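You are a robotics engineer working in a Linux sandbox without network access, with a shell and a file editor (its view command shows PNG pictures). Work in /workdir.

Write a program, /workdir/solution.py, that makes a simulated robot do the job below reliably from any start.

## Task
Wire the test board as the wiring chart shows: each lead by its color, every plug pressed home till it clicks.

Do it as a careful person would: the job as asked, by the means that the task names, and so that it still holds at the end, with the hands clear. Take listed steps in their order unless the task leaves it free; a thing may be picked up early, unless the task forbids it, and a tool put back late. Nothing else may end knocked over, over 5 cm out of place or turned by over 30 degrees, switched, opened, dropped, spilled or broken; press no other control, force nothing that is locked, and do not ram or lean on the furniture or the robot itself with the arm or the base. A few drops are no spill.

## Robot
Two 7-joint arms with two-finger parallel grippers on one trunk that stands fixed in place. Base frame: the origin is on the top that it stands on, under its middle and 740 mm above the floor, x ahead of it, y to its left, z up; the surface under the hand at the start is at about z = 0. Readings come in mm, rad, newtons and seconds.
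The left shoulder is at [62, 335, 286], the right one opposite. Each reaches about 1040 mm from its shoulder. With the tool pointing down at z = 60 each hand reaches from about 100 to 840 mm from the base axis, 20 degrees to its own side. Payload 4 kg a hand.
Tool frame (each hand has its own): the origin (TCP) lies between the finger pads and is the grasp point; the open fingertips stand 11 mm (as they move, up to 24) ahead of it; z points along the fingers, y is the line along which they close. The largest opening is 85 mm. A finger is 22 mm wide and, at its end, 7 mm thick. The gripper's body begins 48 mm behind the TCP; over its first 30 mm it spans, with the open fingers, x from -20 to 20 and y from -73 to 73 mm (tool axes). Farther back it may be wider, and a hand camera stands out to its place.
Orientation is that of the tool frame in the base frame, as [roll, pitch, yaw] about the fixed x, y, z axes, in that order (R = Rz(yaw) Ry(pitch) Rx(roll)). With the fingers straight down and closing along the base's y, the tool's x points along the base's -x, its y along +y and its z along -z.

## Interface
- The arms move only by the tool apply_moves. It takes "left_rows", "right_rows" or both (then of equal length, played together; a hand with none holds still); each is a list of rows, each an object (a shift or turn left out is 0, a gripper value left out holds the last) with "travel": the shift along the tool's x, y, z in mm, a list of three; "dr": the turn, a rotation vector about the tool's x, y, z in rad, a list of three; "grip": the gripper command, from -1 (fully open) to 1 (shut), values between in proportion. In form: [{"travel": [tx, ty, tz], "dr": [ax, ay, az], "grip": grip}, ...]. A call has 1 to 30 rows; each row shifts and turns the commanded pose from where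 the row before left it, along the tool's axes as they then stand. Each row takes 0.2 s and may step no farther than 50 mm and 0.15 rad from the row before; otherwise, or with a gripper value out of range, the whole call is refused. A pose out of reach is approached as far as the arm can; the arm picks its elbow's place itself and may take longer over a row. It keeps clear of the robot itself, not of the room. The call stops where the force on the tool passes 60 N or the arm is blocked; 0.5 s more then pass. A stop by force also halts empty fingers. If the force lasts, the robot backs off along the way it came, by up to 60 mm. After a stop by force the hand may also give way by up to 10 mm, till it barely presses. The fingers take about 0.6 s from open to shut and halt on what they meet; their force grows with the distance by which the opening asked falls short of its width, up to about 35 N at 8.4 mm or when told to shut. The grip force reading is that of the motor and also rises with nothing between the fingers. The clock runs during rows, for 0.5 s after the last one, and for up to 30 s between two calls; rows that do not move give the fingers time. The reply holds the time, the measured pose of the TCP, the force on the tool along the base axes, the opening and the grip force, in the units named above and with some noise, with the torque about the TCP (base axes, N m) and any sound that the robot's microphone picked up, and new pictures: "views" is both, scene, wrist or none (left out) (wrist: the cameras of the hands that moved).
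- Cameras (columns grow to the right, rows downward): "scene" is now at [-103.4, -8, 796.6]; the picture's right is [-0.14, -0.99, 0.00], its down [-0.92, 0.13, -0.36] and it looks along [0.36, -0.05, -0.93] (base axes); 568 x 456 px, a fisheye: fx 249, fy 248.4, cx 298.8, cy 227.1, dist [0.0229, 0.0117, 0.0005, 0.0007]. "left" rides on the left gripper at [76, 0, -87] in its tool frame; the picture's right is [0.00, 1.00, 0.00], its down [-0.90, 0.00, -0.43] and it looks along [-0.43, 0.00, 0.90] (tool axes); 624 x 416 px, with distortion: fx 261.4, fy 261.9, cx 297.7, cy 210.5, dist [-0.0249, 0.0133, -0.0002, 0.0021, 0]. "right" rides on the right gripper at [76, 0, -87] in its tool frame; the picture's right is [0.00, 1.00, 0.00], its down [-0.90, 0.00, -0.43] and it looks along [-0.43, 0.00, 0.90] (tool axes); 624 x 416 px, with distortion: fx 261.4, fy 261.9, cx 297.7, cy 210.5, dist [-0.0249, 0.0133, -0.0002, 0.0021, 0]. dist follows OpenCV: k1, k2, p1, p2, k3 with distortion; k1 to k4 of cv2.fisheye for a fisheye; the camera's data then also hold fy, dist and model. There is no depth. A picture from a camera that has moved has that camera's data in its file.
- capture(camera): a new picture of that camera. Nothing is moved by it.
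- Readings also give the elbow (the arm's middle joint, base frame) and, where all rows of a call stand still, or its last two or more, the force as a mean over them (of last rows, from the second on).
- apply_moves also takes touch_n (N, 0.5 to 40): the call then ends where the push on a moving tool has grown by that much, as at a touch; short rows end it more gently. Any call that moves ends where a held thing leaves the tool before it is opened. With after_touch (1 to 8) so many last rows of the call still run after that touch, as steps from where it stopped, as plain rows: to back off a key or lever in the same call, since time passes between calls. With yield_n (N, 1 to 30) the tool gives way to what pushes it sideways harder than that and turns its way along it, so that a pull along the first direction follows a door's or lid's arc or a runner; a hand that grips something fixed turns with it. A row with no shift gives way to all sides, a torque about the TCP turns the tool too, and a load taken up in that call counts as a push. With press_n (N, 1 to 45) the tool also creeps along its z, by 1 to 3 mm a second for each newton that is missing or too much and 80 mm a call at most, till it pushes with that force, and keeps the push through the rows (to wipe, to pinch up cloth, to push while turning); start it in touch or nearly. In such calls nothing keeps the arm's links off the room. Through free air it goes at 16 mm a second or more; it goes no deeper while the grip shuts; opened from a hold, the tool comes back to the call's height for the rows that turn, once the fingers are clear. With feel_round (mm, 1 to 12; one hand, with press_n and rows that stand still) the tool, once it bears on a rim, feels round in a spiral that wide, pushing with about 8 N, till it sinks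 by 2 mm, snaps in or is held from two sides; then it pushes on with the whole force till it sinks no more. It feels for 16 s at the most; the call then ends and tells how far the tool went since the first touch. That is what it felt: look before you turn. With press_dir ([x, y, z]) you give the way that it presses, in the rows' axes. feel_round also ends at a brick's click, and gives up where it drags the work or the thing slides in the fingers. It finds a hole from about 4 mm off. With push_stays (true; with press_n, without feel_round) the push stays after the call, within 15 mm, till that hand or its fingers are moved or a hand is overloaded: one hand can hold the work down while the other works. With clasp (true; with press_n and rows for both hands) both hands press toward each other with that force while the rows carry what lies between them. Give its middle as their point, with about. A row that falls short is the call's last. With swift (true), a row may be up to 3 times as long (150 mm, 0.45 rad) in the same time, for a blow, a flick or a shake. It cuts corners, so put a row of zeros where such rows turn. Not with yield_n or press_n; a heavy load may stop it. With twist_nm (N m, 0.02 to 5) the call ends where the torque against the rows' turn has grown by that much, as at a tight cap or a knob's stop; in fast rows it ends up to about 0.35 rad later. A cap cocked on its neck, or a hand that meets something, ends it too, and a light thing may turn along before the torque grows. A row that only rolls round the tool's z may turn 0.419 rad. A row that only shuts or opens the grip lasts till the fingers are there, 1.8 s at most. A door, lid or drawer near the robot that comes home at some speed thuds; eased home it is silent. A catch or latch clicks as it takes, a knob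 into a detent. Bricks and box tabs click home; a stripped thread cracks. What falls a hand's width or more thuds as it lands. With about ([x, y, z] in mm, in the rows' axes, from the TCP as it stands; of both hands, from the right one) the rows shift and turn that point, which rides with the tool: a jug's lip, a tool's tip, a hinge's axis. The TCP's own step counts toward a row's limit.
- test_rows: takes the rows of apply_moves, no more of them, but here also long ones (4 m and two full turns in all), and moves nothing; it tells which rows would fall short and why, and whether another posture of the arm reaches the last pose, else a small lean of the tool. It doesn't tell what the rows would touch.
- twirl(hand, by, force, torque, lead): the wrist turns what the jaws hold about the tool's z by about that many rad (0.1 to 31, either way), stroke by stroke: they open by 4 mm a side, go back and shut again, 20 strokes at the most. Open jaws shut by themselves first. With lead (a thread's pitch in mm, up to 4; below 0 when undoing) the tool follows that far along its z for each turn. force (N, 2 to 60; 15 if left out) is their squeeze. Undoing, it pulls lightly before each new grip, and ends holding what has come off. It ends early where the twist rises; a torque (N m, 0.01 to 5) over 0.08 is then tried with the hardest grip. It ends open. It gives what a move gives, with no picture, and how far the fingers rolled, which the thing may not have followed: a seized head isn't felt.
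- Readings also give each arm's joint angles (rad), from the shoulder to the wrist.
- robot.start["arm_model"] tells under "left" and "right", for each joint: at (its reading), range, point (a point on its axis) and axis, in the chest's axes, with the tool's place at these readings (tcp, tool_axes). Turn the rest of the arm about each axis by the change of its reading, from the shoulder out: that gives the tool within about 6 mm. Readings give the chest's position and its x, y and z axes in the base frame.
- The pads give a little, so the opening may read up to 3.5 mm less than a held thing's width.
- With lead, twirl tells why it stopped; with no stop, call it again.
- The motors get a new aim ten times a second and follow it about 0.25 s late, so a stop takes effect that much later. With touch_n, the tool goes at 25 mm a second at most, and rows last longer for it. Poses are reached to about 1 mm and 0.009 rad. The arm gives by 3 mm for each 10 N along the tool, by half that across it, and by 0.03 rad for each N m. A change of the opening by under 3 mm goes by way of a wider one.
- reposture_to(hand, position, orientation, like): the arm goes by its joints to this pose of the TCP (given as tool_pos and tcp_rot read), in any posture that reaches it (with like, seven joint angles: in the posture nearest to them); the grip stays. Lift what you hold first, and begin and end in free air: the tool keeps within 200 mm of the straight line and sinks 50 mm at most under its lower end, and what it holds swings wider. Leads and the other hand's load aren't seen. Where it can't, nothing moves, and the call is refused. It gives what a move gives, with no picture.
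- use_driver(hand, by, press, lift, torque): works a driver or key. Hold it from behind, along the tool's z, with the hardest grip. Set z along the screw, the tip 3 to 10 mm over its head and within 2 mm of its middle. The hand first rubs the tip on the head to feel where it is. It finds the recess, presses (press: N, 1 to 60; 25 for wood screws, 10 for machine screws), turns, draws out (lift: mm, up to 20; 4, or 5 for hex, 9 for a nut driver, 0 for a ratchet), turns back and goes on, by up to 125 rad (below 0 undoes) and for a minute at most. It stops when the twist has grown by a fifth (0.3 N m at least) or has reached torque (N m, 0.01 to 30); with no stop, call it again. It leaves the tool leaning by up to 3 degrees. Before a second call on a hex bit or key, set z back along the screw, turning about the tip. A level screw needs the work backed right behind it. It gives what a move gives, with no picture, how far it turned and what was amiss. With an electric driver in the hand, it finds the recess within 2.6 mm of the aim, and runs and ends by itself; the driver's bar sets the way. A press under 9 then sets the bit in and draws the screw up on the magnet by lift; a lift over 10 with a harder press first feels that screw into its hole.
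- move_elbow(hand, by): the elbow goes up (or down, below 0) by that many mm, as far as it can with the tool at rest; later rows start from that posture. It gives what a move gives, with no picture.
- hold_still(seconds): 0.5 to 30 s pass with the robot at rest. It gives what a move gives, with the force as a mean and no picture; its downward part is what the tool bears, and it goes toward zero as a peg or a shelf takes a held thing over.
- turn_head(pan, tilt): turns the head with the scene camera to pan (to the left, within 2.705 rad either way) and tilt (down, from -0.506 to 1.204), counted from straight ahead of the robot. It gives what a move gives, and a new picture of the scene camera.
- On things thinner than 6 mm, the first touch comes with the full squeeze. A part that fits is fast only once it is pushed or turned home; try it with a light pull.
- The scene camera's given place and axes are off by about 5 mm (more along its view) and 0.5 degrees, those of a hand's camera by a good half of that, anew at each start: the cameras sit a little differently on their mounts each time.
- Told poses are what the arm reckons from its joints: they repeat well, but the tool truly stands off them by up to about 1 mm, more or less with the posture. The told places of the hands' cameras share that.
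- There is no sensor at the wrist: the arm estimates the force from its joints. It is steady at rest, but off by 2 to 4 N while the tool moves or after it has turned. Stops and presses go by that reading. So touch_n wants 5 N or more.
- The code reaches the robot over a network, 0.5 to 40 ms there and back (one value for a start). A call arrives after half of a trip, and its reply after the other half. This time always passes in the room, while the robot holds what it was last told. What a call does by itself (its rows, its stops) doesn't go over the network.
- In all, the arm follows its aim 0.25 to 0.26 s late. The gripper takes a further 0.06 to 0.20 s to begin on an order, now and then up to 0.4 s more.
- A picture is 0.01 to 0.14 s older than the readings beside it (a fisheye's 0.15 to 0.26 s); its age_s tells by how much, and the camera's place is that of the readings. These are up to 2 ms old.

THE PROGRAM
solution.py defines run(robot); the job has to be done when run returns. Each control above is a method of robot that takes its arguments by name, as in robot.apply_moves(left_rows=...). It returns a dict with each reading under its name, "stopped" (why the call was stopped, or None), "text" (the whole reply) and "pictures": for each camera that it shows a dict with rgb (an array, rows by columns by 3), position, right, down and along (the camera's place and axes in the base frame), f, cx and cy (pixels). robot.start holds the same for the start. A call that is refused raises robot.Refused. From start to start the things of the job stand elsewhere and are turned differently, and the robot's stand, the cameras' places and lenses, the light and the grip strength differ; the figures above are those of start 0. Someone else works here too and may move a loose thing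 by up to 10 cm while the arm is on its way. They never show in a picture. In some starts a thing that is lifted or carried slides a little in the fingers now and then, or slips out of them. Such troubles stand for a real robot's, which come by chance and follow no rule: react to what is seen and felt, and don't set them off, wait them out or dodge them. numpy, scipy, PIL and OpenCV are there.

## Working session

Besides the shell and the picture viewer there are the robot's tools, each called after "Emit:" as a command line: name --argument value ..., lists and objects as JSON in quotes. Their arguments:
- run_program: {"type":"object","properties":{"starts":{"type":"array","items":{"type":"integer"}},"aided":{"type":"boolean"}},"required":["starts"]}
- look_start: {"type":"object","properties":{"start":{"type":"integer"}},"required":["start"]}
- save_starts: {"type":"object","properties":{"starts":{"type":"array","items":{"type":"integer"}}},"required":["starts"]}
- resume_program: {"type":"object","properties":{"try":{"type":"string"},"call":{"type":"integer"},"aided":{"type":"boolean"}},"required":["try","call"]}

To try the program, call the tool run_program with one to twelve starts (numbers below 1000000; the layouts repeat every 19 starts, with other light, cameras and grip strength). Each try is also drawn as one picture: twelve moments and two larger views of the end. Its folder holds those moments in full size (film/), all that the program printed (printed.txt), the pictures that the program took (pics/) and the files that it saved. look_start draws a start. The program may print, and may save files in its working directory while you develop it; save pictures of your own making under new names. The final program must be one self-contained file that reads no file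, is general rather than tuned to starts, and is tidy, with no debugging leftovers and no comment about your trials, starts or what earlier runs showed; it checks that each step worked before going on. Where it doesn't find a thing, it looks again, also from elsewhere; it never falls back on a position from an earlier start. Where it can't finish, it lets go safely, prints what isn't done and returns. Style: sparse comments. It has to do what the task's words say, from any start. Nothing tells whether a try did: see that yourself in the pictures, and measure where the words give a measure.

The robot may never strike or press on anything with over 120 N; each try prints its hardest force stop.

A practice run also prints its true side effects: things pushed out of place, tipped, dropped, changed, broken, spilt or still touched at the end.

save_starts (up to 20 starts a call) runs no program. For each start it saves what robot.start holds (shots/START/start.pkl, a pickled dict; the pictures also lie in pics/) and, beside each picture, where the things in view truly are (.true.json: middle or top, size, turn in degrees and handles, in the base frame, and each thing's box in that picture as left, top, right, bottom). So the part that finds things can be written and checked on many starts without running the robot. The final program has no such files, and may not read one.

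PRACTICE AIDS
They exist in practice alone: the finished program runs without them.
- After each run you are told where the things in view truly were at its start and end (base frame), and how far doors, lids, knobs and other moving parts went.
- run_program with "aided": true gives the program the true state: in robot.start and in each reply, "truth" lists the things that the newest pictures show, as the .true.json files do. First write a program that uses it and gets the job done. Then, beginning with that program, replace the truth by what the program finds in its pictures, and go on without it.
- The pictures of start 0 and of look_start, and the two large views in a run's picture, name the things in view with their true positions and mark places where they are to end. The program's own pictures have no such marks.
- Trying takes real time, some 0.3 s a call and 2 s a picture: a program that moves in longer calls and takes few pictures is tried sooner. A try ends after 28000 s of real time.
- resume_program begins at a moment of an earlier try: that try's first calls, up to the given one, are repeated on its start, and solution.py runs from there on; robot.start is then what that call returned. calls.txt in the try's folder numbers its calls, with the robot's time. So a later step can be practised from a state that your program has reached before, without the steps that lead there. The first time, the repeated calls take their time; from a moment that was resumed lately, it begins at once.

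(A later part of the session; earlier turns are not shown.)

```bash
cd /workdir && cat src/e_arm.py src/f_plan.py
```

```text
# ---------------------------------------------------------------- moving

class Link:
    """Passes calls to the robot and keeps its latest readings and all that it has heard."""

    def __init__(self, robot):
        self.robot, self.readings, self.sounds = robot, dict(robot.start), ""

    def call(self, control, **arguments):
        try:
            reply = getattr(self.robot, control)(**arguments)
        except self.robot.Refused as refusal:
            raise Trouble(f"{control} was refused: {refusal}") from None
        self.readings.update(reply)
        self.sounds += f" {reply.get('heard', '')}"
        return reply

    def heard(self, sound):
        return self.sounds.count(sound)


class Arm:
    SWIVELS = np.arange(-60, 76, 7.5)
    WEIGHTS = np.array([1.0, 1.0, 0.6, 0.8, 0.5, 0.6, 0.8])
    SIGHT = unit(np.array([-0.22, 0.0, 1.0]))

    def __init__(self, link, room, hand):
        self.link, self.room, self.hand, self.side = link, room, hand, SIDE[hand]
        self.linkage = Linkage(link.robot.start, hand)
        self.aim = self.pose
        self.eye = self.pose.local(link.robot.start["pictures"][hand]["position"])
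        self.mount = np.zeros(6)
        self.board = self.other = None
        self.hold = self.tether = None  # the plug in the fingers, and where the other end of its lead is

    def reading(self, name):
        return np.array(self.link.readings[f"{self.hand}_{name}"], float)

    @property
    def pose(self):
        return Pose(self.reading("tool_pos"), Rotation.from_euler("xyz", self.reading("tcp_rot")).as_matrix())

    @property
    def q(self):
        return self.reading("joint angles")

    @property
    def gap(self):
        return float(np.clip(self.reading("finger_gap"), 0, 85))

    def rods(self):
        points = self.linkage.forward(self.q[None])[0][0]
        return [(points[1], points[3], 58), (points[3], points[5], 58), (points[5], points[7], 80)]

    def command(self, control, **arguments):
        reply = self.link.call(control, **arguments)
        if self.hold and self.gap < 8:
            self.aim, self.hold = self.pose, None
            raise Slip("the plug slipped out of the fingers")
        return reply

    def slide(self, *goals, gap=None, step=30.0, wait=0, **options):
        """Moves in straight lines."""
        stops = [self.aim]
        for goal in goals or [self.aim]:
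            start = stops[-1]
            far, angle = start.gap(goal)
            count = int(np.clip(np.ceil(max(far / step, angle / 6)), 1, (30 - wait) // max(len(goals), 1)))
            stops += [start.toward(goal, (k + 1) / count) for k in range(count)]
        stops += stops[-1:] * wait
        rows = [{"travel": a.local(b.p).round(5).tolist(), "dr": rotvec(a.R.T @ b.R).round(7).tolist()}
                for a, b in zip(stops, stops[1:])]
        if gap is not None:
            rows[0]["grip"] = float(1 - gap / 42.5)
        reply = self.command("apply_moves", **{f"{self.hand}_rows": rows}, **options)
        cut_short = reply["stopped"] or "out of reach" in reply["text"] or "press_n" in options
        self.aim = self.pose if cut_short else stops[-1]
        return reply

    def reach(self, *goals, **options):
        reply = self.slide(*goals, **options)
        far, angle = self.pose.gap(goals[-1])
        if far > 6 or angle > 3:
            raise Trouble(f"the {self.hand} hand fell {far:.0f} mm short ({reply['stopped'] or 'out of reach'})")
        return reply

    def look(self, reply=None):
        reply = reply or self.slide(views="wrist")
        view = View(reply["pictures"][self.hand], self.mount)
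        for low, high in hand_boxes(self.gap):
            view.hide(self.pose(box_skin(low, high, 200)))
        for rod in self.other.rods() + [((60, y, 0), (60, y, 286), 54) for y in (-330, 330)]:
            view.hide_rod(*rod)
        return view

    def clearances(self, q):
        """For each posture: how far the hand is from things, the arm from things and the robot, the hand above leads."""
        points, _, R = self.linkage.forward(q)
        centres, radii = hand_spheres(self.gap)
        keep = (radii > 0) | (np.arange(len(radii)) % 5 == 0)
        tips = np.concatenate([box_skin(*box, 200) for box in hand_boxes(self.gap)] + [[(8, 0, 42)]])
        centres, radii = np.r_[centres[keep], tips], np.r_[radii[keep], np.zeros(len(tips))]
        hand = points[:, 7:] + centres @ R.transpose(0, 2, 1)
        return np.stack([(self.room.distance(hand) - radii).min(1),
                         np.minimum(self.limb_clearance(q), (self.robot_distance(hand) - radii).min(1)),
                         (self.room.headroom(hand) - radii).min(1)], 1)

    def robot_distance(self, points):
        return np.min([trunk_distance(points)] + [rod_distance(points, a, b) - r for a, b, r in self.other.rods()], 0)

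    def limb_clearance(self, q):
        limbs = self.linkage.spheres(q)[:, 2:]
        return np.minimum(self.room.distance(limbs), self.robot_distance(limbs)).min(1) - 52

    def postures(self, *poses):
        """Postures for the first pose from which the others are reached in straight lines, and how awkward each is."""
        first, good, slack = None, True, np.inf
        for pose in poses:
            q, exists = self.linkage.postures(pose, self.SWIVELS)
            first = q if first is None else first
            slack = np.minimum(slack, self.linkage.slack(q))
            good = good & exists & (slack > 0.05) & (abs(q - first).max(1) < 1.2) & (q[:, 5] > 0.2) & (q[:, 1] > 0.08)
            if good.any():
                good[good] = self.limb_clearance(q[good]) > 22
            if not good.any():
                break
        strain = ((self.SWIVELS - 12) / 70) ** 2 + 3 * np.maximum(0.25 - slack, 0)
        return first[good], strain[good]

    def hand_clearance(self, pose, gap):
        centres, radii = hand_spheres(gap)
        centres = pose(centres)
        near = np.min([self.room.distance(centres), centres[:, 2], self.robot_distance(centres) - 12], 0)
        return (near - radii).min()

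    def winding(self, pose):
        """A cost for having the cable, which leaves the fingers on the side away from the camera, run round the hand."""
        facing = unit(-pose.R[:2, 0]) @ unit((self.tether - pose.p)[:2])
        return max(0, np.degrees(np.arccos(np.clip(facing, -1, 1))) - 80) ** 2 / 1400

    def effort(self, a, b):
        return norm((np.asarray(a)[..., None, :] - b) * self.WEIGHTS)

    def route(self, goal, tethered):
        """Postures to pass through, or None."""
        start = self.q
        ends = np.array([start, goal])
        needed = np.minimum(self.clearances(ends).min(0) - 3, (25, 20, 0))
        tools = self.linkage.forward(ends)[0][:, 7]
        slack = max(norm(tools - self.tether).max() + 15, 250) if tethered else np.inf

        def free(stops):
            path = np.concatenate([np.linspace(a, b, int(self.effort(a, b)[0] / 0.07) + 3) for a, b in zip(stops, stops[1:])])
            tool = self.linkage.forward(path)[0][:, 7]
            if tethered and norm(tool - self.tether).max() > slack:
                return False
            return self.linkage.slack(path[1:]).min() > 0 and (self.clearances(path) >= needed).all()

        def like(q, pose):
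            options = self.postures(pose)[0]
            return [options[self.effort(q, options).argmin()]] if len(options) else []

        if free([start, goal]):
            return [goal]
        a, b, middle = self.linkage.pose(start), self.linkage.pose(goal), self.linkage.pose(ends.mean(0))
        for rise in (30, 70, 120, 200):
            top = max(a.p[2], b.p[2]) + rise
            between = like(ends.mean(0), Pose((*(a.p + b.p)[:2] / 2, top), middle.R))
            up, down = like(start, Pose((*a.p[:2], top), a.R)), like(goal, Pose((*b.p[:2], top), b.R))
            for stops in (between, up + down, up + between + down):
                if free([start, *stops, goal]):
                    return [*stops, goal]
        dice = np.random.default_rng(0)
        for spread in np.linspace(0.1, 0.8, 120):
            stop = ends.mean(0) + dice.normal(0, spread, 7)
            if free([start, stop, goal]):
                return [stop, goal]
        return None

    def travel(self, goal, postures=None, tethered=False):
        """Moves through free air, by the joints, to the cheapest of the postures that has a route."""
        options, costs = postures or self.postures(goal)
        problem = "no way is free"
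        for k in np.argsort(self.effort(self.q, options) + costs)[:4]:
            try:
                stops = self.route(options[k], tethered)
                for stop in stops or []:
                    count = int(self.effort(self.q[:6].tolist() + [stop[6]], stop)[0] / 0.9) + 1
                    for q in np.linspace(self.q, stop, count + 1)[1:]:
                        self.swing(q, goal if np.allclose(q, options[k]) else self.linkage.pose(q))
                if stops:
                    return
            except Trouble as trouble:
                problem = trouble
        raise Trouble(f"the {self.hand} hand can't get to {goal.p.round()}: {problem}")

    def swing(self, q, pose):
        reply = self.command("reposture_to", hand=self.hand, position=pose.p.tolist(), like=q.tolist(),
                             orientation=Rotation.from_matrix(pose.R).as_euler("xyz").tolist())
        arrived = not reply["stopped"] and self.pose.gap(pose)[0] < 8
        self.aim = pose if arrived else self.pose
        if not arrived:
            raise Trouble(reply["stopped"] or "it fell short")

    def viewpoint(self, target, distance, yaw, lean):
        R = leaning(yaw, lean)
        return Pose(target - R @ (distance * self.SIGHT + self.eye), R)

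    def look_from(self, wishes):
        """Takes a picture from the best of these poses, each with a cost, that is easy to get to."""
        options = []
        for cost, goal in sorted(wishes, key=lambda wish: wish[0]):
            if len(options) > 2 and cost > min(option[0] for option in options):
                break
            if self.room.headroom(goal(finger_points(self.gap))).min() > 0 and self.hand_clearance(goal, self.gap) > 20:
                postures = self.postures(goal)
                if len(postures[0]):
                    options.append((cost + 0.6 * (self.effort(self.q, postures[0]) + postures[1]).min(), goal, postures))
        for _, goal, postures in sorted(options, key=lambda option: option[0])[:3]:
            with suppress(Trouble):
                self.travel(goal, postures)
                return self.look()
        raise Trouble(f"the {self.hand} camera can't get a view")

    def look_along(self, target, distance, yaw, lean):
        return self.look_from([(farther / 40 + abs(swing) / 25 + abs(tip) / 12,
                                self.viewpoint(np.asarray(target, float), distance + farther, yaw + swing, lean + tip))
                               for farther in (0, 50, 120) for swing in range(-160, 181, 20) for tip in (0, 12, -12, 24)])

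    def look_at(self, target, distance, earlier=()):
        """Looks down at a point, from another direction than the earlier views did."""
        wishes = []
        for farther, yaw, lean in product((0, 50, 120), range(0, 360, 20), (-12, 12, 36)):
            goal = self.viewpoint(target, distance + farther, yaw, lean)
            back = unit(goal(self.eye) - target)
            sameness = max([0] + [1 - norm(back - unit(view.pose.p - target)) / 0.6 for view in earlier])
            sight = target + np.outer(np.arange(20, distance, 12), back)
            hidden = np.minimum(self.room.distance(sight), trunk_distance(sight)).min() < 12
            wishes.append((farther / 60 + 4 * sameness + 3 * hidden, goal))
        return self.look_from(wishes)

    def rise(self, height):
        """Goes straight up, as far as there is room."""
        for z in np.arange(height, self.aim.p[2] + 5, -15):
            goal = Pose((*self.aim.p[:2], z), self.aim.R)
            if len(self.postures(goal)[0]) and self.hand_clearance(goal, self.gap) > 0:
                self.slide(goal, step=20)
                return

    def park(self):
        """Waits at its own side, with the elbow out of the other arm's way."""
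        goal = Pose((200, 630 * self.side, 320), leaning(125 * self.side, 0))
        if self.pose.gap(goal)[0] > 10:
            options, costs = self.postures(goal)
            elbows = self.linkage.forward(options)[0][:, 3]
            self.travel(goal, (options, costs + abs(elbows[:, 0] - 20) / 25))


# ---------------------------------------------------------------- planning a plug's way

class Hold:
    """A plug between the fingers: its middle in the tool frame, its slant from the tool's z, and which way it is gripped."""
    STRAIGHT, ASKEW = 7.0, 21.0

    def __init__(self, colour, middle, slant, wide=True):
        self.colour, self.middle, self.slant, self.wide = colour, middle, slant, wide
        self.pose = Pose(middle, turn(Y, slant) @ ALONG_TOOL)
        sides = [0, 1, 2] if wide else [0, 2, 1]
        self.body, self.prong = BODY[sides], PIN if colour == ROUND_LEAD else BLADE[sides]
        self.tip = self.pose((BODY[0] + 2 * self.prong[0]) * X)

    def swivelled(self, slant):
        side = self.pose(box_skin(-self.body * (1, 0, 1), self.body * (1, 0, 1), 1))
        pivot = np.average(side, 0, 1e-6 + ((abs(side[:, 0]) < 11) & (side[:, 2] < finger_reach(16))))
        return Hold(self.colour, pivot + turn(Y, slant - self.slant) @ (self.middle - pivot), slant, self.wide)

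    def straightened(self):
        return self.swivelled(np.copysign(self.STRAIGHT, self.slant))

    def upright_at(self, point, yaw):
        R = leaning(yaw, -self.slant)
        return Pose(point - R @ self.tip, R)

    def measured(self, view, tool):
        """The hold near this one that best fits the plug's edges in the hand's own picture."""
        slope = cv2.Sobel(np.log(view.rgb + 15), cv2.CV_32F, 0, 1, ksize=1)
        sight = unit((self.middle - tool.local(view.pose.p)) * (1, 0, 1))
        out = np.cross(Y, sight)
        across, deep, swivel = np.mgrid[-12:12.1:0.4, -7.5:7.6:1.5, -30:41:2.5].reshape(3, -1)
        middles = self.middle + np.outer(across, out) + np.outer(deep, sight)
        turns = turn(Y, self.slant + swivel) @ ALONG_TOOL

        def edge(x, z, beyond, ys):
            points = (middles + turns @ (x, 0, z) + beyond * out)[:, None] + np.outer(ys, Y)
            steep = norm(sample(slope, view.project(tool(points))).mean(1))
            return steep / (steep + 0.25)

        (length, half, thick), bevel = self.body - 1.3, 2.5 if self.colour == ROUND_LEAD else 1.5
        end, ys = (BODY[0] + 2 * self.prong[0] - bevel, self.prong[2] - bevel), (self.prong[1] - 2) * np.array([-0.7, 0, 0.7])
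        prong = edge(*end, bevel, ys) - 0.7 * np.max([edge(*end, bevel - inside, ys) for inside in (1.5, 2.2, 3)], 0)
        face = np.max([edge(x, self.body[2], 0, (-3, 0, 3)) for x in np.arange(-7, 9.1, 1.6)], 0)
        fit = (prong - face + 1.5 * edge(length, thick, 1.3, (-5, -2, 2, 5)) + 0.4 * edge(-23, 2.3, 0, (0,))
               + 0.7 * edge(-length, -thick, -1.3, (1 - half, half - 1)) + 0.4 * edge(-11.5, thick + 0.8, 0, (-4, 0, 4)))
        k = (fit - (deep / 6) ** 2 - (across / 16) ** 2 - (swivel / 45) ** 2).argmax()
        return Hold(self.colour, middles[k], self.slant + swivel[k], self.wide)


def grasp(plug, colour, lean, height):
    """The tool's pose on a plug, leaning over its cable with the fingertips that high above its underside, and the hold."""
    pitch = np.clip(np.degrees(np.arcsin(plug.R[2, 0])), -50, 0 if plug.p[2] < 13 else 30)
    frame = Pose(plug.p, turn(Z, heading(plug.R[:, 0])) @ turn(Y, -pitch))
    if frame.p[2] < rest_height(frame) + 5:
        frame.p[2] = rest_height(frame)
    R = leaning(180, lean)
    tool = Pose(np.array([-15 + 0.28 * lean, 0, height - BODY[2]]) - R @ (-11, 0, finger_reach(16)), R)
    return frame @ tool, Hold(colour, tool.inverse().p, 90 - lean)


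def lead_cover(views, colour, plugs):
    """A function that tells how surely points lie in a lead, other than in one plug, given for each view."""
    layers = []
    for view, plug in zip(views, plugs):
        own = np.zeros(view.open.shape, np.uint8)
        for low, high in (((-13.5, -9.3, -8.3), (13.5, 9.3, 8.3)), ((-30, -5, -5), (0, 5, 5)), ((0, -8, -6), (26, 8, 6))):
            cv2.fillConvexPoly(own, cv2.convexHull(np.int32(view.project(plug(box_skin(low, high, 99))).round())), 1)
        own = cv2.dilate(own, disc(1))
        layers.append([(matte(view, c, view.scale(plug.p)) > 0.5) * np.float32(1 - own * (c in (colour, "white")))
                       for c in COLOURS])

    def cover(points):
        seen = np.array([view.sees(points) for view in views])
        votes = np.array([[sample(image, view.project(points)) for image in images] for view, images in zip(views, layers)])
        return np.where(seen[:, None], votes, 1).min(0).max(0) * seen.any(0)
    return cover


def insertions(arm, name, hold):
    """Ways to stand a held plug in a socket: the yaw, and the postures above it with their costs."""
    turns = range(0, 360, 30) if name in ROUND_SOCKETS else (0, 180) if hold.wide else (90, 270)
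    ways = []
    for yaw in heading(arm.board.R[:, 0]) + np.array(turns):
        home = hold.upright_at(arm.board(SOCKETS[name]) - 2 * hold.prong[0] * Z, yaw)
        room = min(arm.hand_clearance(home, 22), arm.room.distance(home(finger_points(22))).min())
        options, costs = arm.postures(arm.room.above(home, SOCKET_HOVER), home)
        if room > -0.5 and len(options):
            ways.append((yaw, options, costs + max(0, 6 - room) / 3 + arm.winding(home)))
    return ways


def usual_insertions(arm, name, colour):
    return insertions(arm, name, grasp(Pose((0, 0, 0)), colour, 46, 1)[1].straightened())


def stations(arm, hold):
    """Ways to straighten a plug: its prong rests against a housing while the hand turns round it.
    Gives the poses of that turn, the step back from the housing and a cost."""
    way = np.sign(hold.slant)
    stages = [hold.swivelled(slant) for slant in np.linspace(hold.slant, way * Hold.STRAIGHT, 5)]
    for middle, size, top in HOUSINGS[:-1]:
        for point, outward in zip(*outline(middle, np.array(size, float), top - 12, 25, 16)):
            point, back, arc = arm.board(point), 7 * arm.board.R @ outward, []
            for stage in stages:
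                R = leaning(heading(way * back), way * max(32 - abs(stage.slant), -24))
                arc.append(Pose(point - R @ (stage.tip + way * stage.prong[2] * stage.pose.R[:, 2]), R))
            body = np.r_[arc[0](hold.pose(box_skin(-BODY, BODY, 8))), arc[0](finger_points(16)), arc[-1](finger_points(16))]
            ends = [pose.shifted(by) for pose in (arc[0], arc[-1]) for by in (0, back)]
            if arm.room.distance(body + back).min() > 4 and min(arm.hand_clearance(pose, 16) for pose in ends) > 8:
                crowding = sum(max(0, 1 - norm(arm.room.socket(name) - point) / 110) for name in arm.room.seated)
                yield arc, back, 2 * crowding + arm.winding(arc[0])


def chain(arm, postures, ways):
    """For each posture, the cost of going on to the cheapest of these insertions."""
    return np.min([(arm.effort(postures, options) + costs).min(-1) for _, options, costs in ways], 0)


def plan_grasp(arm, colour, plug, cover, name):
    """The cheapest way to take a plug for a socket: its cost, what lies in the way, its style, opening and postures."""
    onward, plans = usual_insertions(arm, name, colour), []
    for lean, height in product((54, 46, 38, 30, 22), (1.3, 5)) if onward else ():
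        tool, _ = grasp(plug, colour, lean, height)
        hover = arm.room.above(tool, GRASP_HOVER)
        options, costs = arm.postures(hover, tool)
        for gap in (32, 26, 22) if len(options) else ():
            fingers = tool(np.r_[finger_points(gap), finger_points(18)])
            room = min(arm.hand_clearance(tool, gap) - 1, arm.room.distance(fingers).min())
            if room < 0 or arm.hand_clearance(hover, gap) < 8:
                continue
            centres, radii = hand_spheres(gap)
            clutter = (arm.room.clutter_distance(tool(centres)) - radii).min()
            blocked = min(cover(np.r_[fingers, fingers + 6 * Z]).sum() / 4, 6)
            cost = (abs(lean - 48) / 16 + (height > 2) + (32 - gap) ** 2 / 60 + max(0, 5 - room) / 4
                    + np.clip(4 - clutter, 0, 8) / 6 + blocked)
            ahead = costs + chain(arm, options, onward)
            plans.append((cost + (0.2 * arm.effort(arm.q, options) + ahead).min(), blocked, (lean, height), gap, (options, 3 * ahead)))
    return min(plans, key=lambda plan: plan[0], default=None)


def way_out(room, plug):
    """The level direction in which a plug has the most room."""
    ways = turn(Z, np.arange(0, 360, 15))[:, 0]
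    return ways[room.distance(plug.p + np.multiply.outer((4, 8, 16, 28, 45), ways)).clip(None, 35).sum(0).argmax()]


def plan_tow(arm, plug, cable, cover, tried):
    """The cheapest way to get a plug out of a tight place: its cost, pose, opening and postures.
    The fingers pinch the plug or its cable; with no opening, they press on it to drag it."""
    spots = [(plug.p, plug.R[:, 0], 25, 0), (plug.p + BODY[2] * Z + 3 * way_out(arm.room, plug), plug.R[:, 0], 0, 4)]
    spots += [(cable[k], cable[k - 1] - cable[k + 1], 18, 1.5 + k / 6) for k in range(1, len(cable) - 1, 2)]
    plans = []
    for (spot, along, gap, cost), flip, lean in product(spots, (0, 180), (0, 20, -20, 40)):
        R = leaning(heading(-along) + flip, lean)
        tool = Pose(np.maximum(spot, (-np.inf, -np.inf, 2)) - R @ (-8 * np.sign(lean), 0, finger_reach(gap)), R)
        fingers = tool(finger_points(gap))
        room = min(arm.hand_clearance(tool.shifted(-6 * Z), gap), arm.room.distance(fingers + 4 * Z).min())
        options, costs = arm.postures(arm.room.above(tool, GRASP_HOVER), tool) if room > 1 else ((), ())
        if len(options):
            cost += (abs(lean - 5) / 30 + max(0, 5 - room) / 3 + min(cover(np.r_[fingers, fingers - 3 * Z]).sum() / 4, gap / 4)
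                     + sum(3 * (norm(tool.p - place) < 8) for place in tried))
            plans.append((cost + (0.2 * arm.effort(arm.q, options) + costs).min(), tool, gap, (options, costs)))
    return min(plans, key=lambda plan: plan[0], default=None)


def resting_places(arm, carried, axes, cover, takers):
    """Poses, with their postures, that lay a plug where it is easy to take; carried is its pose in the tool frame."""
    room, spots = arm.room, Room.grid(BODY[2])[::5, ::5].reshape(-1, 3)
    spots = spots[(room.distance(spots) > 40) & (room.clutter_distance(spots) > 30) & (trunk_distance(spots) > 65)
                  & (spots[:, 0] > 120) & (norm(spots - room.board.p) < 440) & (norm(spots - arm.tether) < 250)]
    around = np.concatenate([radius * turn(Z, np.arange(0, 360, 8))[:, 0] for radius in (12, 22, 32)])
    effort = norm(spots - arm.pose(carried.p)) / 70 + np.minimum(cover(spots[:, None] * (1, 1, 0.4) + around).sum(1) / 2, 3)
    lowest = (np.r_[finger_points(16), carried(box_skin(-BODY, BODY + 10 * X, 99))] @ axes[2]).min()
    wishes = []
    for (spot, cost), yaw in product(zip(spots, effort), range(-150, 181, 30)):
        R = turn(Z, yaw) @ axes
        back = unit(-(R @ carried.R)[:2, 0])
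        cost += abs(yaw) / 70 + 1 - back @ unit((arm.tether - spot)[:2])
        wishes.append((cost, spot, heading(-back), Pose((*(spot - R @ carried.p)[:2], 2 - lowest), R)))
    for _, spot, ahead, tool in sorted(wishes, key=lambda wish: wish[0])[:2000]:
        grasps = [grasp(Pose(spot, turn(Z, ahead + off)), None, 42, 1.3)[0] for off in (0, -25, 25)]
        if all(arm.hand_clearance(pose, 32) > 6 for pose in grasps + [tool]):
            postures = arm.postures(room.above(tool, GRASP_HOVER), tool)
            if len(postures[0]) and any(all(len(hand.postures(pose)[0]) for pose in grasps) for hand in takers):
                yield tool, postures
```

```bash
cd /workdir && cat src/g_job.py; cat dbg.py
```

```text
# ---------------------------------------------------------------- the job

class Job:
    def __init__(self, robot):
        self.link, self.room = Link(robot), Room()
        self.left, self.right = self.arms = [Arm(self.link, self.room, hand) for hand in SIDE]
        self.left.other, self.right.other = self.right, self.left
        self.wiring = {}
        self.sightings = {colour: [] for colour in COLOURS}
        self.setbacks = dict.fromkeys(COLOURS, 0)
        self.proud = set()  # sockets in which a plug stands without being home
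        self.pinches = []
        self.cover = lambda points: np.zeros(points.shape[:-1])

    def overview(self, pan=0.0, tilt=1.0):
        view = View(self.link.call("turn_head", pan=pan, tilt=tilt)["pictures"]["scene"])
        for rod in self.left.rods() + self.right.rods() + [((60, y, 0), (60, y, 286), 54) for y in (-330, 330)]:
            view.hide_rod(*rod)
        return view

    def survey(self):
        room = self.room
        for arm in self.arms:
            x, y, z = arm.pose.p
            arm.slide(Pose((min(x, 400), y, max(z, 345)), arm.pose.R), gap=32)
            arm.park()
        for pan, tilt in ((0.0, 1.0), (0.4, 0.8), (-0.4, 0.8)):
            scene = self.overview(pan, tilt)
            board = find_board(scene)
            chart = board and find_chart(scene, board)
            if chart:
                break
        else:
            raise Trouble("the board and its chart aren't to be seen")
        room.board, room.chart, room.wall = board, chart, chart.p[0] + CHART_FOOT
        views = [scene]
        for arm in self.arms[::-1]:
            s = arm.side
            wide = [arm.look(), arm.look_along((250, 400 * s, 0), 400, 60 * s, 10),
                    arm.look_along(board((30, 320 * s, 0)), 400, 40 * s, 0), arm.look_along((210, 150 * s, 0), 360, 0, 10)]
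            close = [(arm.look_along(board((-20, 40 * s, 30)), distance, yaw * s, lean), arm.pose)
                     for distance, yaw, lean in ((300, 10, 10), (260, 0, -12), (250, 90, 20), (260, 170, 10))]
            arm.board, arm.mount, misfit = calibrate(*zip(*close), arm.gap, board)
            if misfit > 1.5:
                raise Trouble("the board doesn't look as expected")
            for view in wide:
                view.pose = view.told.nudged(arm.mount)
            views += wide
            if arm is self.left:
                room.board = self.left.board.toward(self.right.board, 0.5)
                room.chart = room.board @ board.inverse() @ chart
                self.study_chart(arm)
            else:
                arm.park()
        map_obstacles(views, room)
        for colour in COLOURS:
            self.sight(colour, views[2:5] + views[6:])
        debug("survey", self)

    def study_chart(self, arm):
        scores = []
        for count, (y, z) in enumerate(((0, 170), (-40, 70), (-70, 180), (-110, 50), (60, 130))):
            view = arm.look_along(chart_face(self.room.chart)((0, y, z)), 270, 180, 44)
            self.room.chart = fit_chart(view, self.room.chart, (12, 8, 4, 2))
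            scores.append(chart_scores(view, self.room.chart))
            wiring, margin = read_chart(scores)
            if count and margin > 0.04:
                self.wiring = wiring
                return
        raise Trouble("the chart can't be read")

    def open_sockets(self, colour):
        return [name for name in self.wiring[colour] if name not in self.room.seated]

    def anchors(self, colour):
        return [self.room.socket(name) for name in self.wiring[colour] if name in self.room.seated]

    def loose(self, colour, points):
        """Whether a loose plug of this colour can be at these points."""
        free = (self.room.distance(points) > 2) & (trunk_distance(points) > 0) & (norm(points - self.room.board.p) < 720)
        return np.all([free] + [norm(points - anchor) < LEAD_LENGTH for anchor in self.anchors(colour)], 0)

    def sight(self, colour, views):
        """Notes where plugs of a colour seem to lie, the likeliest first."""
        found = [(score, pose.p) for view in views for score, pose in find_plugs([view], colour, lambda p: self.loose(colour, p))]
        found = [(score - 0.3 * (self.room.clutter_distance(p[None])[0] < 0) - p[2] / 150, p) for score, p in found]
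        places = []
        for _, place in sorted(found, key=lambda f: -sum(max(score, 0) ** 3 for score, p in found if norm(p - f[1]) < 25)):
            if all(norm(place - other) > 25 for other in places):
                places.append(place)
        self.sightings[colour] = places[:4]

    def arm_for(self, place):
        arm = self.left if place[1] > self.room.board.p[1] / 2 else self.right
        arm.other.park()
        return arm

    def inspect(self, arm, colour, place):
        """Plugs near a place, and the views that show them."""
        def found(views, radius):
            return find_plugs(views, colour, lambda p: self.loose(colour, p) & (norm(p - place) < radius))

        views = []
        for distance in (250, 210, 230):
            views.append(arm.look_at(place, distance, views))
            plugs = found(views, 170) if views[1:] else []
            debug("inspect", self, arm, colour, plugs)
            if plugs and plugs[0][0] > 0.5 and sum(view.sees(plugs[0][1].p) for view in views) > 1:
                plugs = [pose for score, pose in plugs if score > max(0.5, 0.72 * plugs[0][0])]
                return plugs[:len(self.open_sockets(colour))], views
            rough = found(views[-1:], 220)
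            if rough and rough[0][0] > 0.4:
                place = rough[0][1].p if norm(rough[0][1].p - place) > 50 else place
            elif views[1:] and not plugs:
                break
        return [], views

    def locate(self, colour):
        for searched in (False, True):
            while self.sightings[colour]:
                place = self.sightings[colour].pop(0)
                if all(norm(place - anchor) < LEAD_LENGTH + 60 for anchor in self.anchors(colour)):
                    arm = self.arm_for(place)
                    plugs, views = self.inspect(arm, colour, place)
                    if plugs:
                        self.sightings[colour] = [plug.p for plug in plugs]
                        return arm, plugs, views
            if not searched:
                self.search(colour)
        raise Trouble("no loose plug of it is to be seen")

    def search(self, colour):
        views = []
        for side, (x, y) in product((1, -1), ((-170, 380), (30, 340), (-190, 120), (0, 90))):
            place = self.room.board((x, y * side, 0))
            if all(norm(place - anchor) < LEAD_LENGTH for anchor in self.anchors(colour)):
                with suppress(Trouble):
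                    views.append(self.arm_for(place).look_at(place, 340 + 20 * (self.setbacks[colour] % 3)))
        self.sight(colour, views)

    def pick(self, colour):
        """Takes up a plug and gives the arm and its socket; or moves it to where it can be taken and gives None."""
        nearer, plugs, views = self.locate(colour)
        covers = [lead_cover(views, colour, [plug] * len(views)) for plug in plugs]
        name = min(self.open_sockets(colour), key=lambda name: norm(self.room.socket(name) - plugs[0].p))
        plans = []
        for arm in (nearer, nearer.other):
            arm.tether = (self.anchors(colour) + [plugs[-1].p])[0]
            if min([np.inf] + [plan[0][0] for plan in plans]) > 5:
                plans += [(plan, plug, cover, arm) for plug, cover in zip(plugs, covers)
                          if (plan := plan_grasp(arm, colour, plug, cover, name))]
        debug("plans", self, name, plans)
        if not plans:
            self.cover = covers[0]
            return self.tow(colour, plugs[0], views)
        (_, blocked, style, gap, postures), plug, self.cover, arm = min(
            plans, key=lambda p: p[0][0] + (p[3] is not nearer) + norm(p[1].p - self.room.socket(name)) / 40)
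        arm.other.park()
        arm.slide(gap=gap)
        tool, _ = grasp(plug, colour, *style)
        arm.travel(self.room.above(tool, GRASP_HOVER), postures)
        views.append(arm.look(arm.reach(tool.shifted(GRASP_HOVER * Z), wait=2, views="wrist")))
        mattes = [matte(view, colour, view.scale(plug.p)) for view in views]
        plug = fit_plug(views, mattes, colour, plug, lying)
        (score,), _ = plug_scores(views[-1], mattes[-1], colour, plug.p[None], plug.R[None], 1.8)
        debug("hover", self, arm, colour, plug, score)
        if score < 0.4:
            raise Trouble("the plug is no longer where it was")
        tool, hold = grasp(plug, colour, *style)
        arm.reach(tool.shifted(20 * Z))
        arm.slide(tool, step=5, touch_n=12)
        if arm.pose.gap(tool)[0] > 4:
            raise Trouble("the fingers met something above the plug")
        self.grip(arm, hold)
        self.sightings[colour].sort(key=lambda place: norm(place - plug.p) < 15)
        arm.rise(self.room.above(tool, 65).p[2])
        self.check_hold(arm)
        return arm, name

    def grip(self, arm, hold):
        arm.slide(gap=0, wait=4)
        if not 12.5 < arm.gap < 17.2:
            raise Trouble(f"the fingers closed to {arm.gap:.1f} mm, which is no plug's width")
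        arm.hold = Hold(hold.colour, hold.middle, hold.slant, arm.gap > 15.1)

    def check_hold(self, arm):
        view = arm.look()
        arm.hold = arm.hold.measured(view, arm.pose)
        debug("held", self, arm)
        return view

    def tow(self, colour, plug, views):
        cable, shows = trace_lead(views, [matte(view, colour, view.scale(plug.p)) for view in views], plug, 25)
        cable = cable[np.cumsum(shows < 0.4) < 5]
        plans = [(plan, arm) for arm in self.arms if (plan := plan_tow(arm, plug, cable, self.cover, self.pinches))]
        if not plans:
            raise Trouble("no hand can get at its plug")
        (_, tool, gap, postures), arm = min(plans, key=lambda p: p[0][0] + norm(p[1].linkage.shoulder - plug.p) / 300)
        debug("tow", self, arm.hand, _, tool.p, gap, tool.R[:, 2])
        self.pinches.append(tool.p)
        arm.other.park()
        arm.slide(gap=gap)
        arm.travel(self.room.above(tool, GRASP_HOVER), postures)
        arm.reach(tool.shifted(25 * Z))
        arm.slide(tool.shifted(-6 * Z), step=4, touch_n=8)
        if gap == 0:
            arm.slide(arm.aim.shifted(45 * way_out(self.room, plug)), step=3, press_n=6, press_dir=(-Z @ tool.R).tolist())
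            self.let_go(arm)
            return
        arm.slide(gap=0, wait=4)
        debug("pinched", self, arm.pose.p - tool.p, arm.gap)
        if not 0.8 < arm.gap < 22:
            raise Trouble("the fingers missed the lead")
        carried, axes = arm.pose.inverse() @ plug, arm.aim.R
        arm.rise(self.room.above(tool, 65).p[2])
        self.lay_down(arm, colour, carried, axes)

    def lay_down(self, arm, colour, carried, axes):
        arm.other.tether = arm.tether
        takers = [hand for hand in self.arms if all(usual_insertions(hand, name, colour) for name in self.open_sockets(colour))]
        for _, (tool, postures) in zip(range(4), resting_places(arm, carried, axes, self.cover, takers or self.arms)):
            with suppress(Trouble):
                arm.travel(self.room.above(tool, GRASP_HOVER), postures, tethered=True)
                arm.reach(tool.shifted(25 * Z))
                break
        arm.slide(Pose((*arm.aim.p[:2], 22), arm.aim.R), step=5, touch_n=7)
        self.sightings[colour].insert(0, arm.pose(carried.p))
        debug("laid", self, arm.pose(carried.p), heading(-(arm.pose @ carried).R[:, 0]), arm.gap)
        self.let_go(arm)

    def let_go(self, arm):
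        arm.hold = None
        arm.slide(gap=max(arm.gap, 23), wait=2)
        arm.rise(arm.aim.p[2] + 35)
        arm.slide(gap=32)
        aside = arm.aim.shifted(35 * unit(arm.aim.R[:, 0] * (1, 1, 0)) + 50 * Z)
        if arm.hand_clearance(aside, 32) > 10 and len(arm.postures(aside)[0]):
            arm.slide(aside, step=15)
        arm.rise(LOOP_HEIGHT)

    def straighten(self, arm, name):
        hold = arm.hold
        onward, plans = insertions(arm, name, hold.straightened()), []
        for arc, back, cost in stations(arm, hold) if onward else ():
            before, after = (self.room.above(pose.shifted(back), 75) for pose in (arc[0], arc[-1]))
            options, costs = arm.postures(before, arc[0], arc[-1], after)
            if len(options):
                costs = costs + chain(arm, options, onward)
                detour = norm(arm.pose.p - arc[0].p) + norm(arc[0].p - self.room.socket(name))
                cost += detour / 120 + (arm.effort(arm.q, options) + costs).min()
                plans.append((cost, arc, back, before, after, (options, costs)))
        if not plans:
            raise Trouble(f"the plug can't be stood upright for {name}")
        _, arc, back, before, after, postures = min(plans, key=lambda plan: plan[0])
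        arm.travel(before, postures, tethered=True)
        debug("station", self, arm, arc[0])
        arm.reach(arc[0].shifted(back + 25 * Z))
        arm.reach(arc[0].shifted(back), step=5, touch_n=10)
        arm.reach(arc[0], gap=arm.gap - 3.3, wait=2)
        debug("pivot", self, arm, arm.reach(*arc[1:]))
        arm.slide(gap=0, wait=2)
        arm.hold = hold.straightened()
        arm.reach(arc[-1].shifted(back), after, step=20)
        self.check_hold(arm)

    def hover(self, arm, name, hold):
        """Goes above a socket and gives the hand's yaw there."""
        ways = insertions(arm, name, hold)
        if not ways:
            raise Trouble(f"the {arm.hand} hand can't get at {name}")
        yaw, *postures = min(ways, key=lambda way: chain(arm, arm.q, [way]))
        home = hold.upright_at(arm.board(SOCKETS[name]) - 2 * hold.prong[0] * Z, yaw)
        arm.travel(self.room.above(home, SOCKET_HOVER), postures, tethered=bool(arm.hold))
        return yaw

    def insert(self, arm, name):
        """Tries once to press the held plug home."""
        socket, depth = arm.board(SOCKETS[name]), 2 * arm.hold.prong[0]
        yaw, hover = self.hover(arm, name, arm.hold), arm.aim
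        self.check_hold(arm)
        if abs(arm.hold.slant) < Hold.ASKEW + 6:
            arm.reach(arm.hold.upright_at(socket + 16 * Z, yaw), step=20)
            self.check_hold(arm)
            arm.reach(arm.hold.upright_at(socket + 6 * Z, yaw))
            if self.press(arm, arm.hold.upright_at(socket - depth * Z, yaw)):
                return True
            arm.rise(hover.p[2])
            self.check_hold(arm)
        return False

    def press(self, arm, home):
        """Pushes the plug down, feeling for the socket and rocking it if need be. True once it has clicked."""
        def clicked():
            return self.link.heard("snap") > clicks

        clicks, hold = self.link.heard("snap"), arm.hold
        push = {"press_n": 20, "press_dir": (-Z @ home.R).tolist()}
        debug("push", self, arm, home, arm.slide(home.shifted(-3 * Z), step=2.5, touch_n=7))
        if not clicked() and arm.pose.p[2] - home.p[2] < 2 * hold.prong[0] - 3.5:
            debug("push", self, arm, home, arm.slide(wait=4, **push))
        if not clicked():
            debug("push", self, arm, home, arm.slide(wait=4, feel_round=4, **push))
        for angle in (4, -8, 12, -16, 8):
            if not clicked() and arm.pose.gap(home)[0] < 2 * hold.prong[0] + 4:
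                tip, R = arm.aim(hold.tip), arm.aim.R @ turn(Y, angle)
                debug("push", self, arm, home, arm.slide(Pose(tip - R @ hold.tip, R), step=0.5, **push))
        if clicked():
            debug("push", self, arm, home, arm.slide(wait=2, **push))
        return clicked()

    def seat(self, arm, name):
        for _ in range(3):
            for _ in range(3):
                if abs(arm.hold.slant) > Hold.ASKEW:
                    self.straighten(arm, name)
            if self.insert(arm, name):
                self.room.seated[name] = arm.hold.colour
                self.let_go(arm)
                debug("seated", self, arm)
                return
        raise Trouble(f"the plug didn't click into {name}")

    def draw_out(self, name):
        """Takes up a plug that stands in its socket without being home."""
        colour = self.room.seated[name]
        arm = self.arm_for(self.room.socket(name))
        arm.tether = self.room.socket(next(other for other in self.wiring[colour] if other != name))
        hold = Hold(colour, np.array([-5.0, 0, 20]), Hold.STRAIGHT)
        del self.room.seated[name]
        arm.slide(gap=24)
        tool = hold.upright_at(arm.board(SOCKETS[name]) + (4 - 2 * hold.prong[0]) * Z, self.hover(arm, name, hold))
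        arm.reach(tool.shifted(30 * Z))
        arm.reach(tool, step=4, touch_n=10)
        self.grip(arm, hold)
        arm.rise(self.room.above(tool, SOCKET_HOVER).p[2])
        self.check_hold(arm)
        return arm, name

    def review(self):
        """Looks which sockets hold their plugs."""
        arm = min(self.arms, key=lambda arm: norm(arm.pose.p - self.room.board.p))
        arm.other.park()
        views = []
        for y in (80, 0, -80):
            views.append(arm.look_at(self.room.board((0, y * arm.side, 50)), 250, views))
        self.proud.clear()
        for colour, names in self.wiring.items():
            mattes = [matte(view, colour, view.scale(self.room.board.p)) for view in views]
            for name in names:
                score, proud = standing_plug(views, mattes, colour, arm.board, name)
                debug("review", self, name, score, proud)
                if score < 0.17:
                    self.room.seated.pop(name, None)
                elif name not in self.room.seated or (proud > 4.5 and score > 0.6):
                    self.room.seated[name] = colour
                    self.proud.add(name)

    def unfinished(self, colour):
        return [name for name in self.wiring[colour] if name in self.proud or name not in self.room.seated]

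    def advance(self, colour):
        """Does the next plug of a lead. False if that went wrong."""
        try:
            proud = next((name for name in self.wiring[colour] if name in self.proud), None)
            self.proud.discard(proud)
            self.setbacks[colour] += bool(proud)
            taken = self.draw_out(proud) if proud else self.pick(colour) or self.pick(colour) or self.pick(colour)
            if taken:
                self.seat(*taken)
            self.setbacks[colour] += not taken
            return True
        except (Trouble, Slip) as trouble:
            print(f"The {colour} lead: {trouble}.")
            self.setbacks[colour] += 1
            self.recover(colour)
            return False

    def recover(self, colour):
        for arm in self.arms:
            with suppress(Trouble, Slip):
                if arm.hold:
                    arm.slide(gap=0, wait=2)
                    arm.rise(self.room.above(arm.aim, 0).p[2])
                    axes = leaning(heading(-arm.aim.R[:, 0]), min(90 - arm.hold.slant, 45))
                    self.lay_down(arm, colour, arm.hold.pose, axes)
            if arm.pose.p[2] < LOOP_HEIGHT - 20:
                self.sightings[colour].insert(0, arm.pose.p * (1, 1, 0))
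                self.let_go(arm)

    def wire(self):
        def urgency(colour):
            row = sum(SOCKETS[name][0] for name in self.wiring[colour])
            return self.setbacks[colour] // 2 + len(self.unfinished(colour)), colour != ROUND_LEAD, -row

        pops, reviewed = 0, False
        for _ in range(60):
            pending = [colour for colour in self.wiring if self.unfinished(colour) and self.setbacks[colour] < 8]
            if pending:
                reviewed = False
                if self.advance(min(pending, key=urgency)) and self.link.heard("pop") == pops:
                    continue
            if reviewed:
                return
            self.review()
            pops, reviewed = self.link.heard("pop"), True


def run(robot):
    job = Job(robot)
    try:
        job.survey()
        job.wire()
    except Trouble as trouble:
        print(f"Stopped: {trouble}.")
    for arm in job.arms:
        with suppress(Trouble):
            arm.park()
    missing = [f"{colour} plug in {name}" for colour in job.wiring for name in job.unfinished(colour)]
    if missing or not job.wiring:
        print("Not done:", ", ".join(missing) or "no lead is wired")
    else:
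        print("All leads are wired as the chart shows.")
    debug("end", job)


import pickle,time,traceback
np.set_printoptions(precision=1,suppress=True,linewidth=200)
LOG=[]
def _truth(job,colour,near):
    c=[t for t in job.link.readings.get('truth',[]) if t['name']==colour+' plug']
    return min(c,key=lambda t:norm(near-t['centre'])) if c else None
def debug(what,job,*a):
    T=f"[{job.link.readings['clock']:.0f} #{NCALL[0]}]"
    def tag(**k): LOG[-1].update(tag=what,seated=dict(job.room.seated),**k)
    if what=='survey':
        print(T,job.wiring,[(x.board.p,x.mount) for x in job.arms]); print({c:np.round(v).tolist() for c,v in job.sightings.items()})
        tag(cal={x.hand:(x.board.p,x.board.R,x.mount) for x in job.arms},chart=(job.room.chart.p,job.room.chart.R),tall=job.room.tall,low=job.room.low)
    elif what=='inspect':
        arm,colour,plugs=a; tag(colour=colour,plugs=[(s,p.p,p.R) for s,p in plugs])
        print(T,'inspect',arm.hand[0],colour,[f'{s:.2f} {p.p} h{heading(-p.R[:,0]):.0f} {p.R[2]}' for s,p in plugs])
    elif what=='plans':
        name,plans=a; print(T,' plans',name,[f'{arm.hand[0]} {p[0]:.1f} b{p[1]:.1f} {p[2]} {p[3]}' for p,_,_,arm in plans])
    elif what=='review':
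        tag(); print(T,'review %s %.2f %.1f'%a)
    elif what=='hover':
        arm,colour,p,s=a; t=_truth(job,colour,p.p); tag(colour=colour,plugs=[(s,p.p,p.R)])
        print(T,f' hover {s:.2f} {p.p} h{heading(-p.R[:,0]):.0f} {p.R[2]}',t and (t['centre'],t['yaw']+90,t['tilt']))
    elif what=='held':
        arm=a[0]; h=arm.hold
        t=_truth(job,h.colour,arm.pose.p); P=arm.pose@h.pose
        tag(hold=(h.colour,h.middle,h.slant,h.wide))
        print(T,f' held gap {arm.gap:.1f} {h.middle} {h.slant:.1f} tilt {np.degrees(np.arccos(-P.R[2,0])):.0f}',*a[1:],'true' if t else '',*((arm.pose.local(t['centre']),t['tilt'],t['yaw']) if t else ()))
    elif what=='station':
        arm,P=a; print(T,' station',arm.board.local(P.p),round(heading(-P.R[:,0])),f'w{arm.winding(P):.1f}')
    elif what=='pivot':
        arm,r=a; print('   ',arm.reading('wrist_force'),arm.reading('grip_force'),end='')
    elif what=='push':
        arm,home,r=a; print(T,'  push',(arm.pose(arm.hold.tip)-home(arm.hold.tip))@turn(Z,heading(home.R[:,0])),arm.reading('wrist_force'),r.get('heard'),(r['stopped'] or '').split(':')[-1][:30])
    elif what=='seated':
        a[0].look(); tag(); print(T,'SEATED',list(job.room.seated.items())[-1])
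    elif what=='end':
        job.overview(); tag(); print(T,'END',len(job.room.seated),'cpu',round(time.process_time()),job.link.sounds.split())
    else: print(T,what,*a)
NCALL=[0]
_call=Link.call
def call(self,c,**a):
    r=_call(self,c,**a); NCALL[0]+=1
    if r.get('pictures'): LOG.append(dict(r,tag='',n=NCALL[0]))
    if (r['stopped'] and not {'touch_n','press_n'}&set(a)) or 'leant' in r['text'] or 'out of reach' in r['text'] or r.get('heard') not in (None,'snap'):
        print(f"!! [{r['clock']:.0f} #{NCALL[0]}]",c,r['stopped'],r.get('heard'),[l[:200] for l in r['text'].split('\n') if 'leant' in l or 'reach' in l])
    return r
Link.call=call
_run=run
def run(robot):
    try: _run(robot)
    except Exception: traceback.print_exc(file=__import__('sys').stdout)
    pickle.dump((dict(robot.start),LOG),open('log.pkl','wb'))
    print(' '*2000)
```

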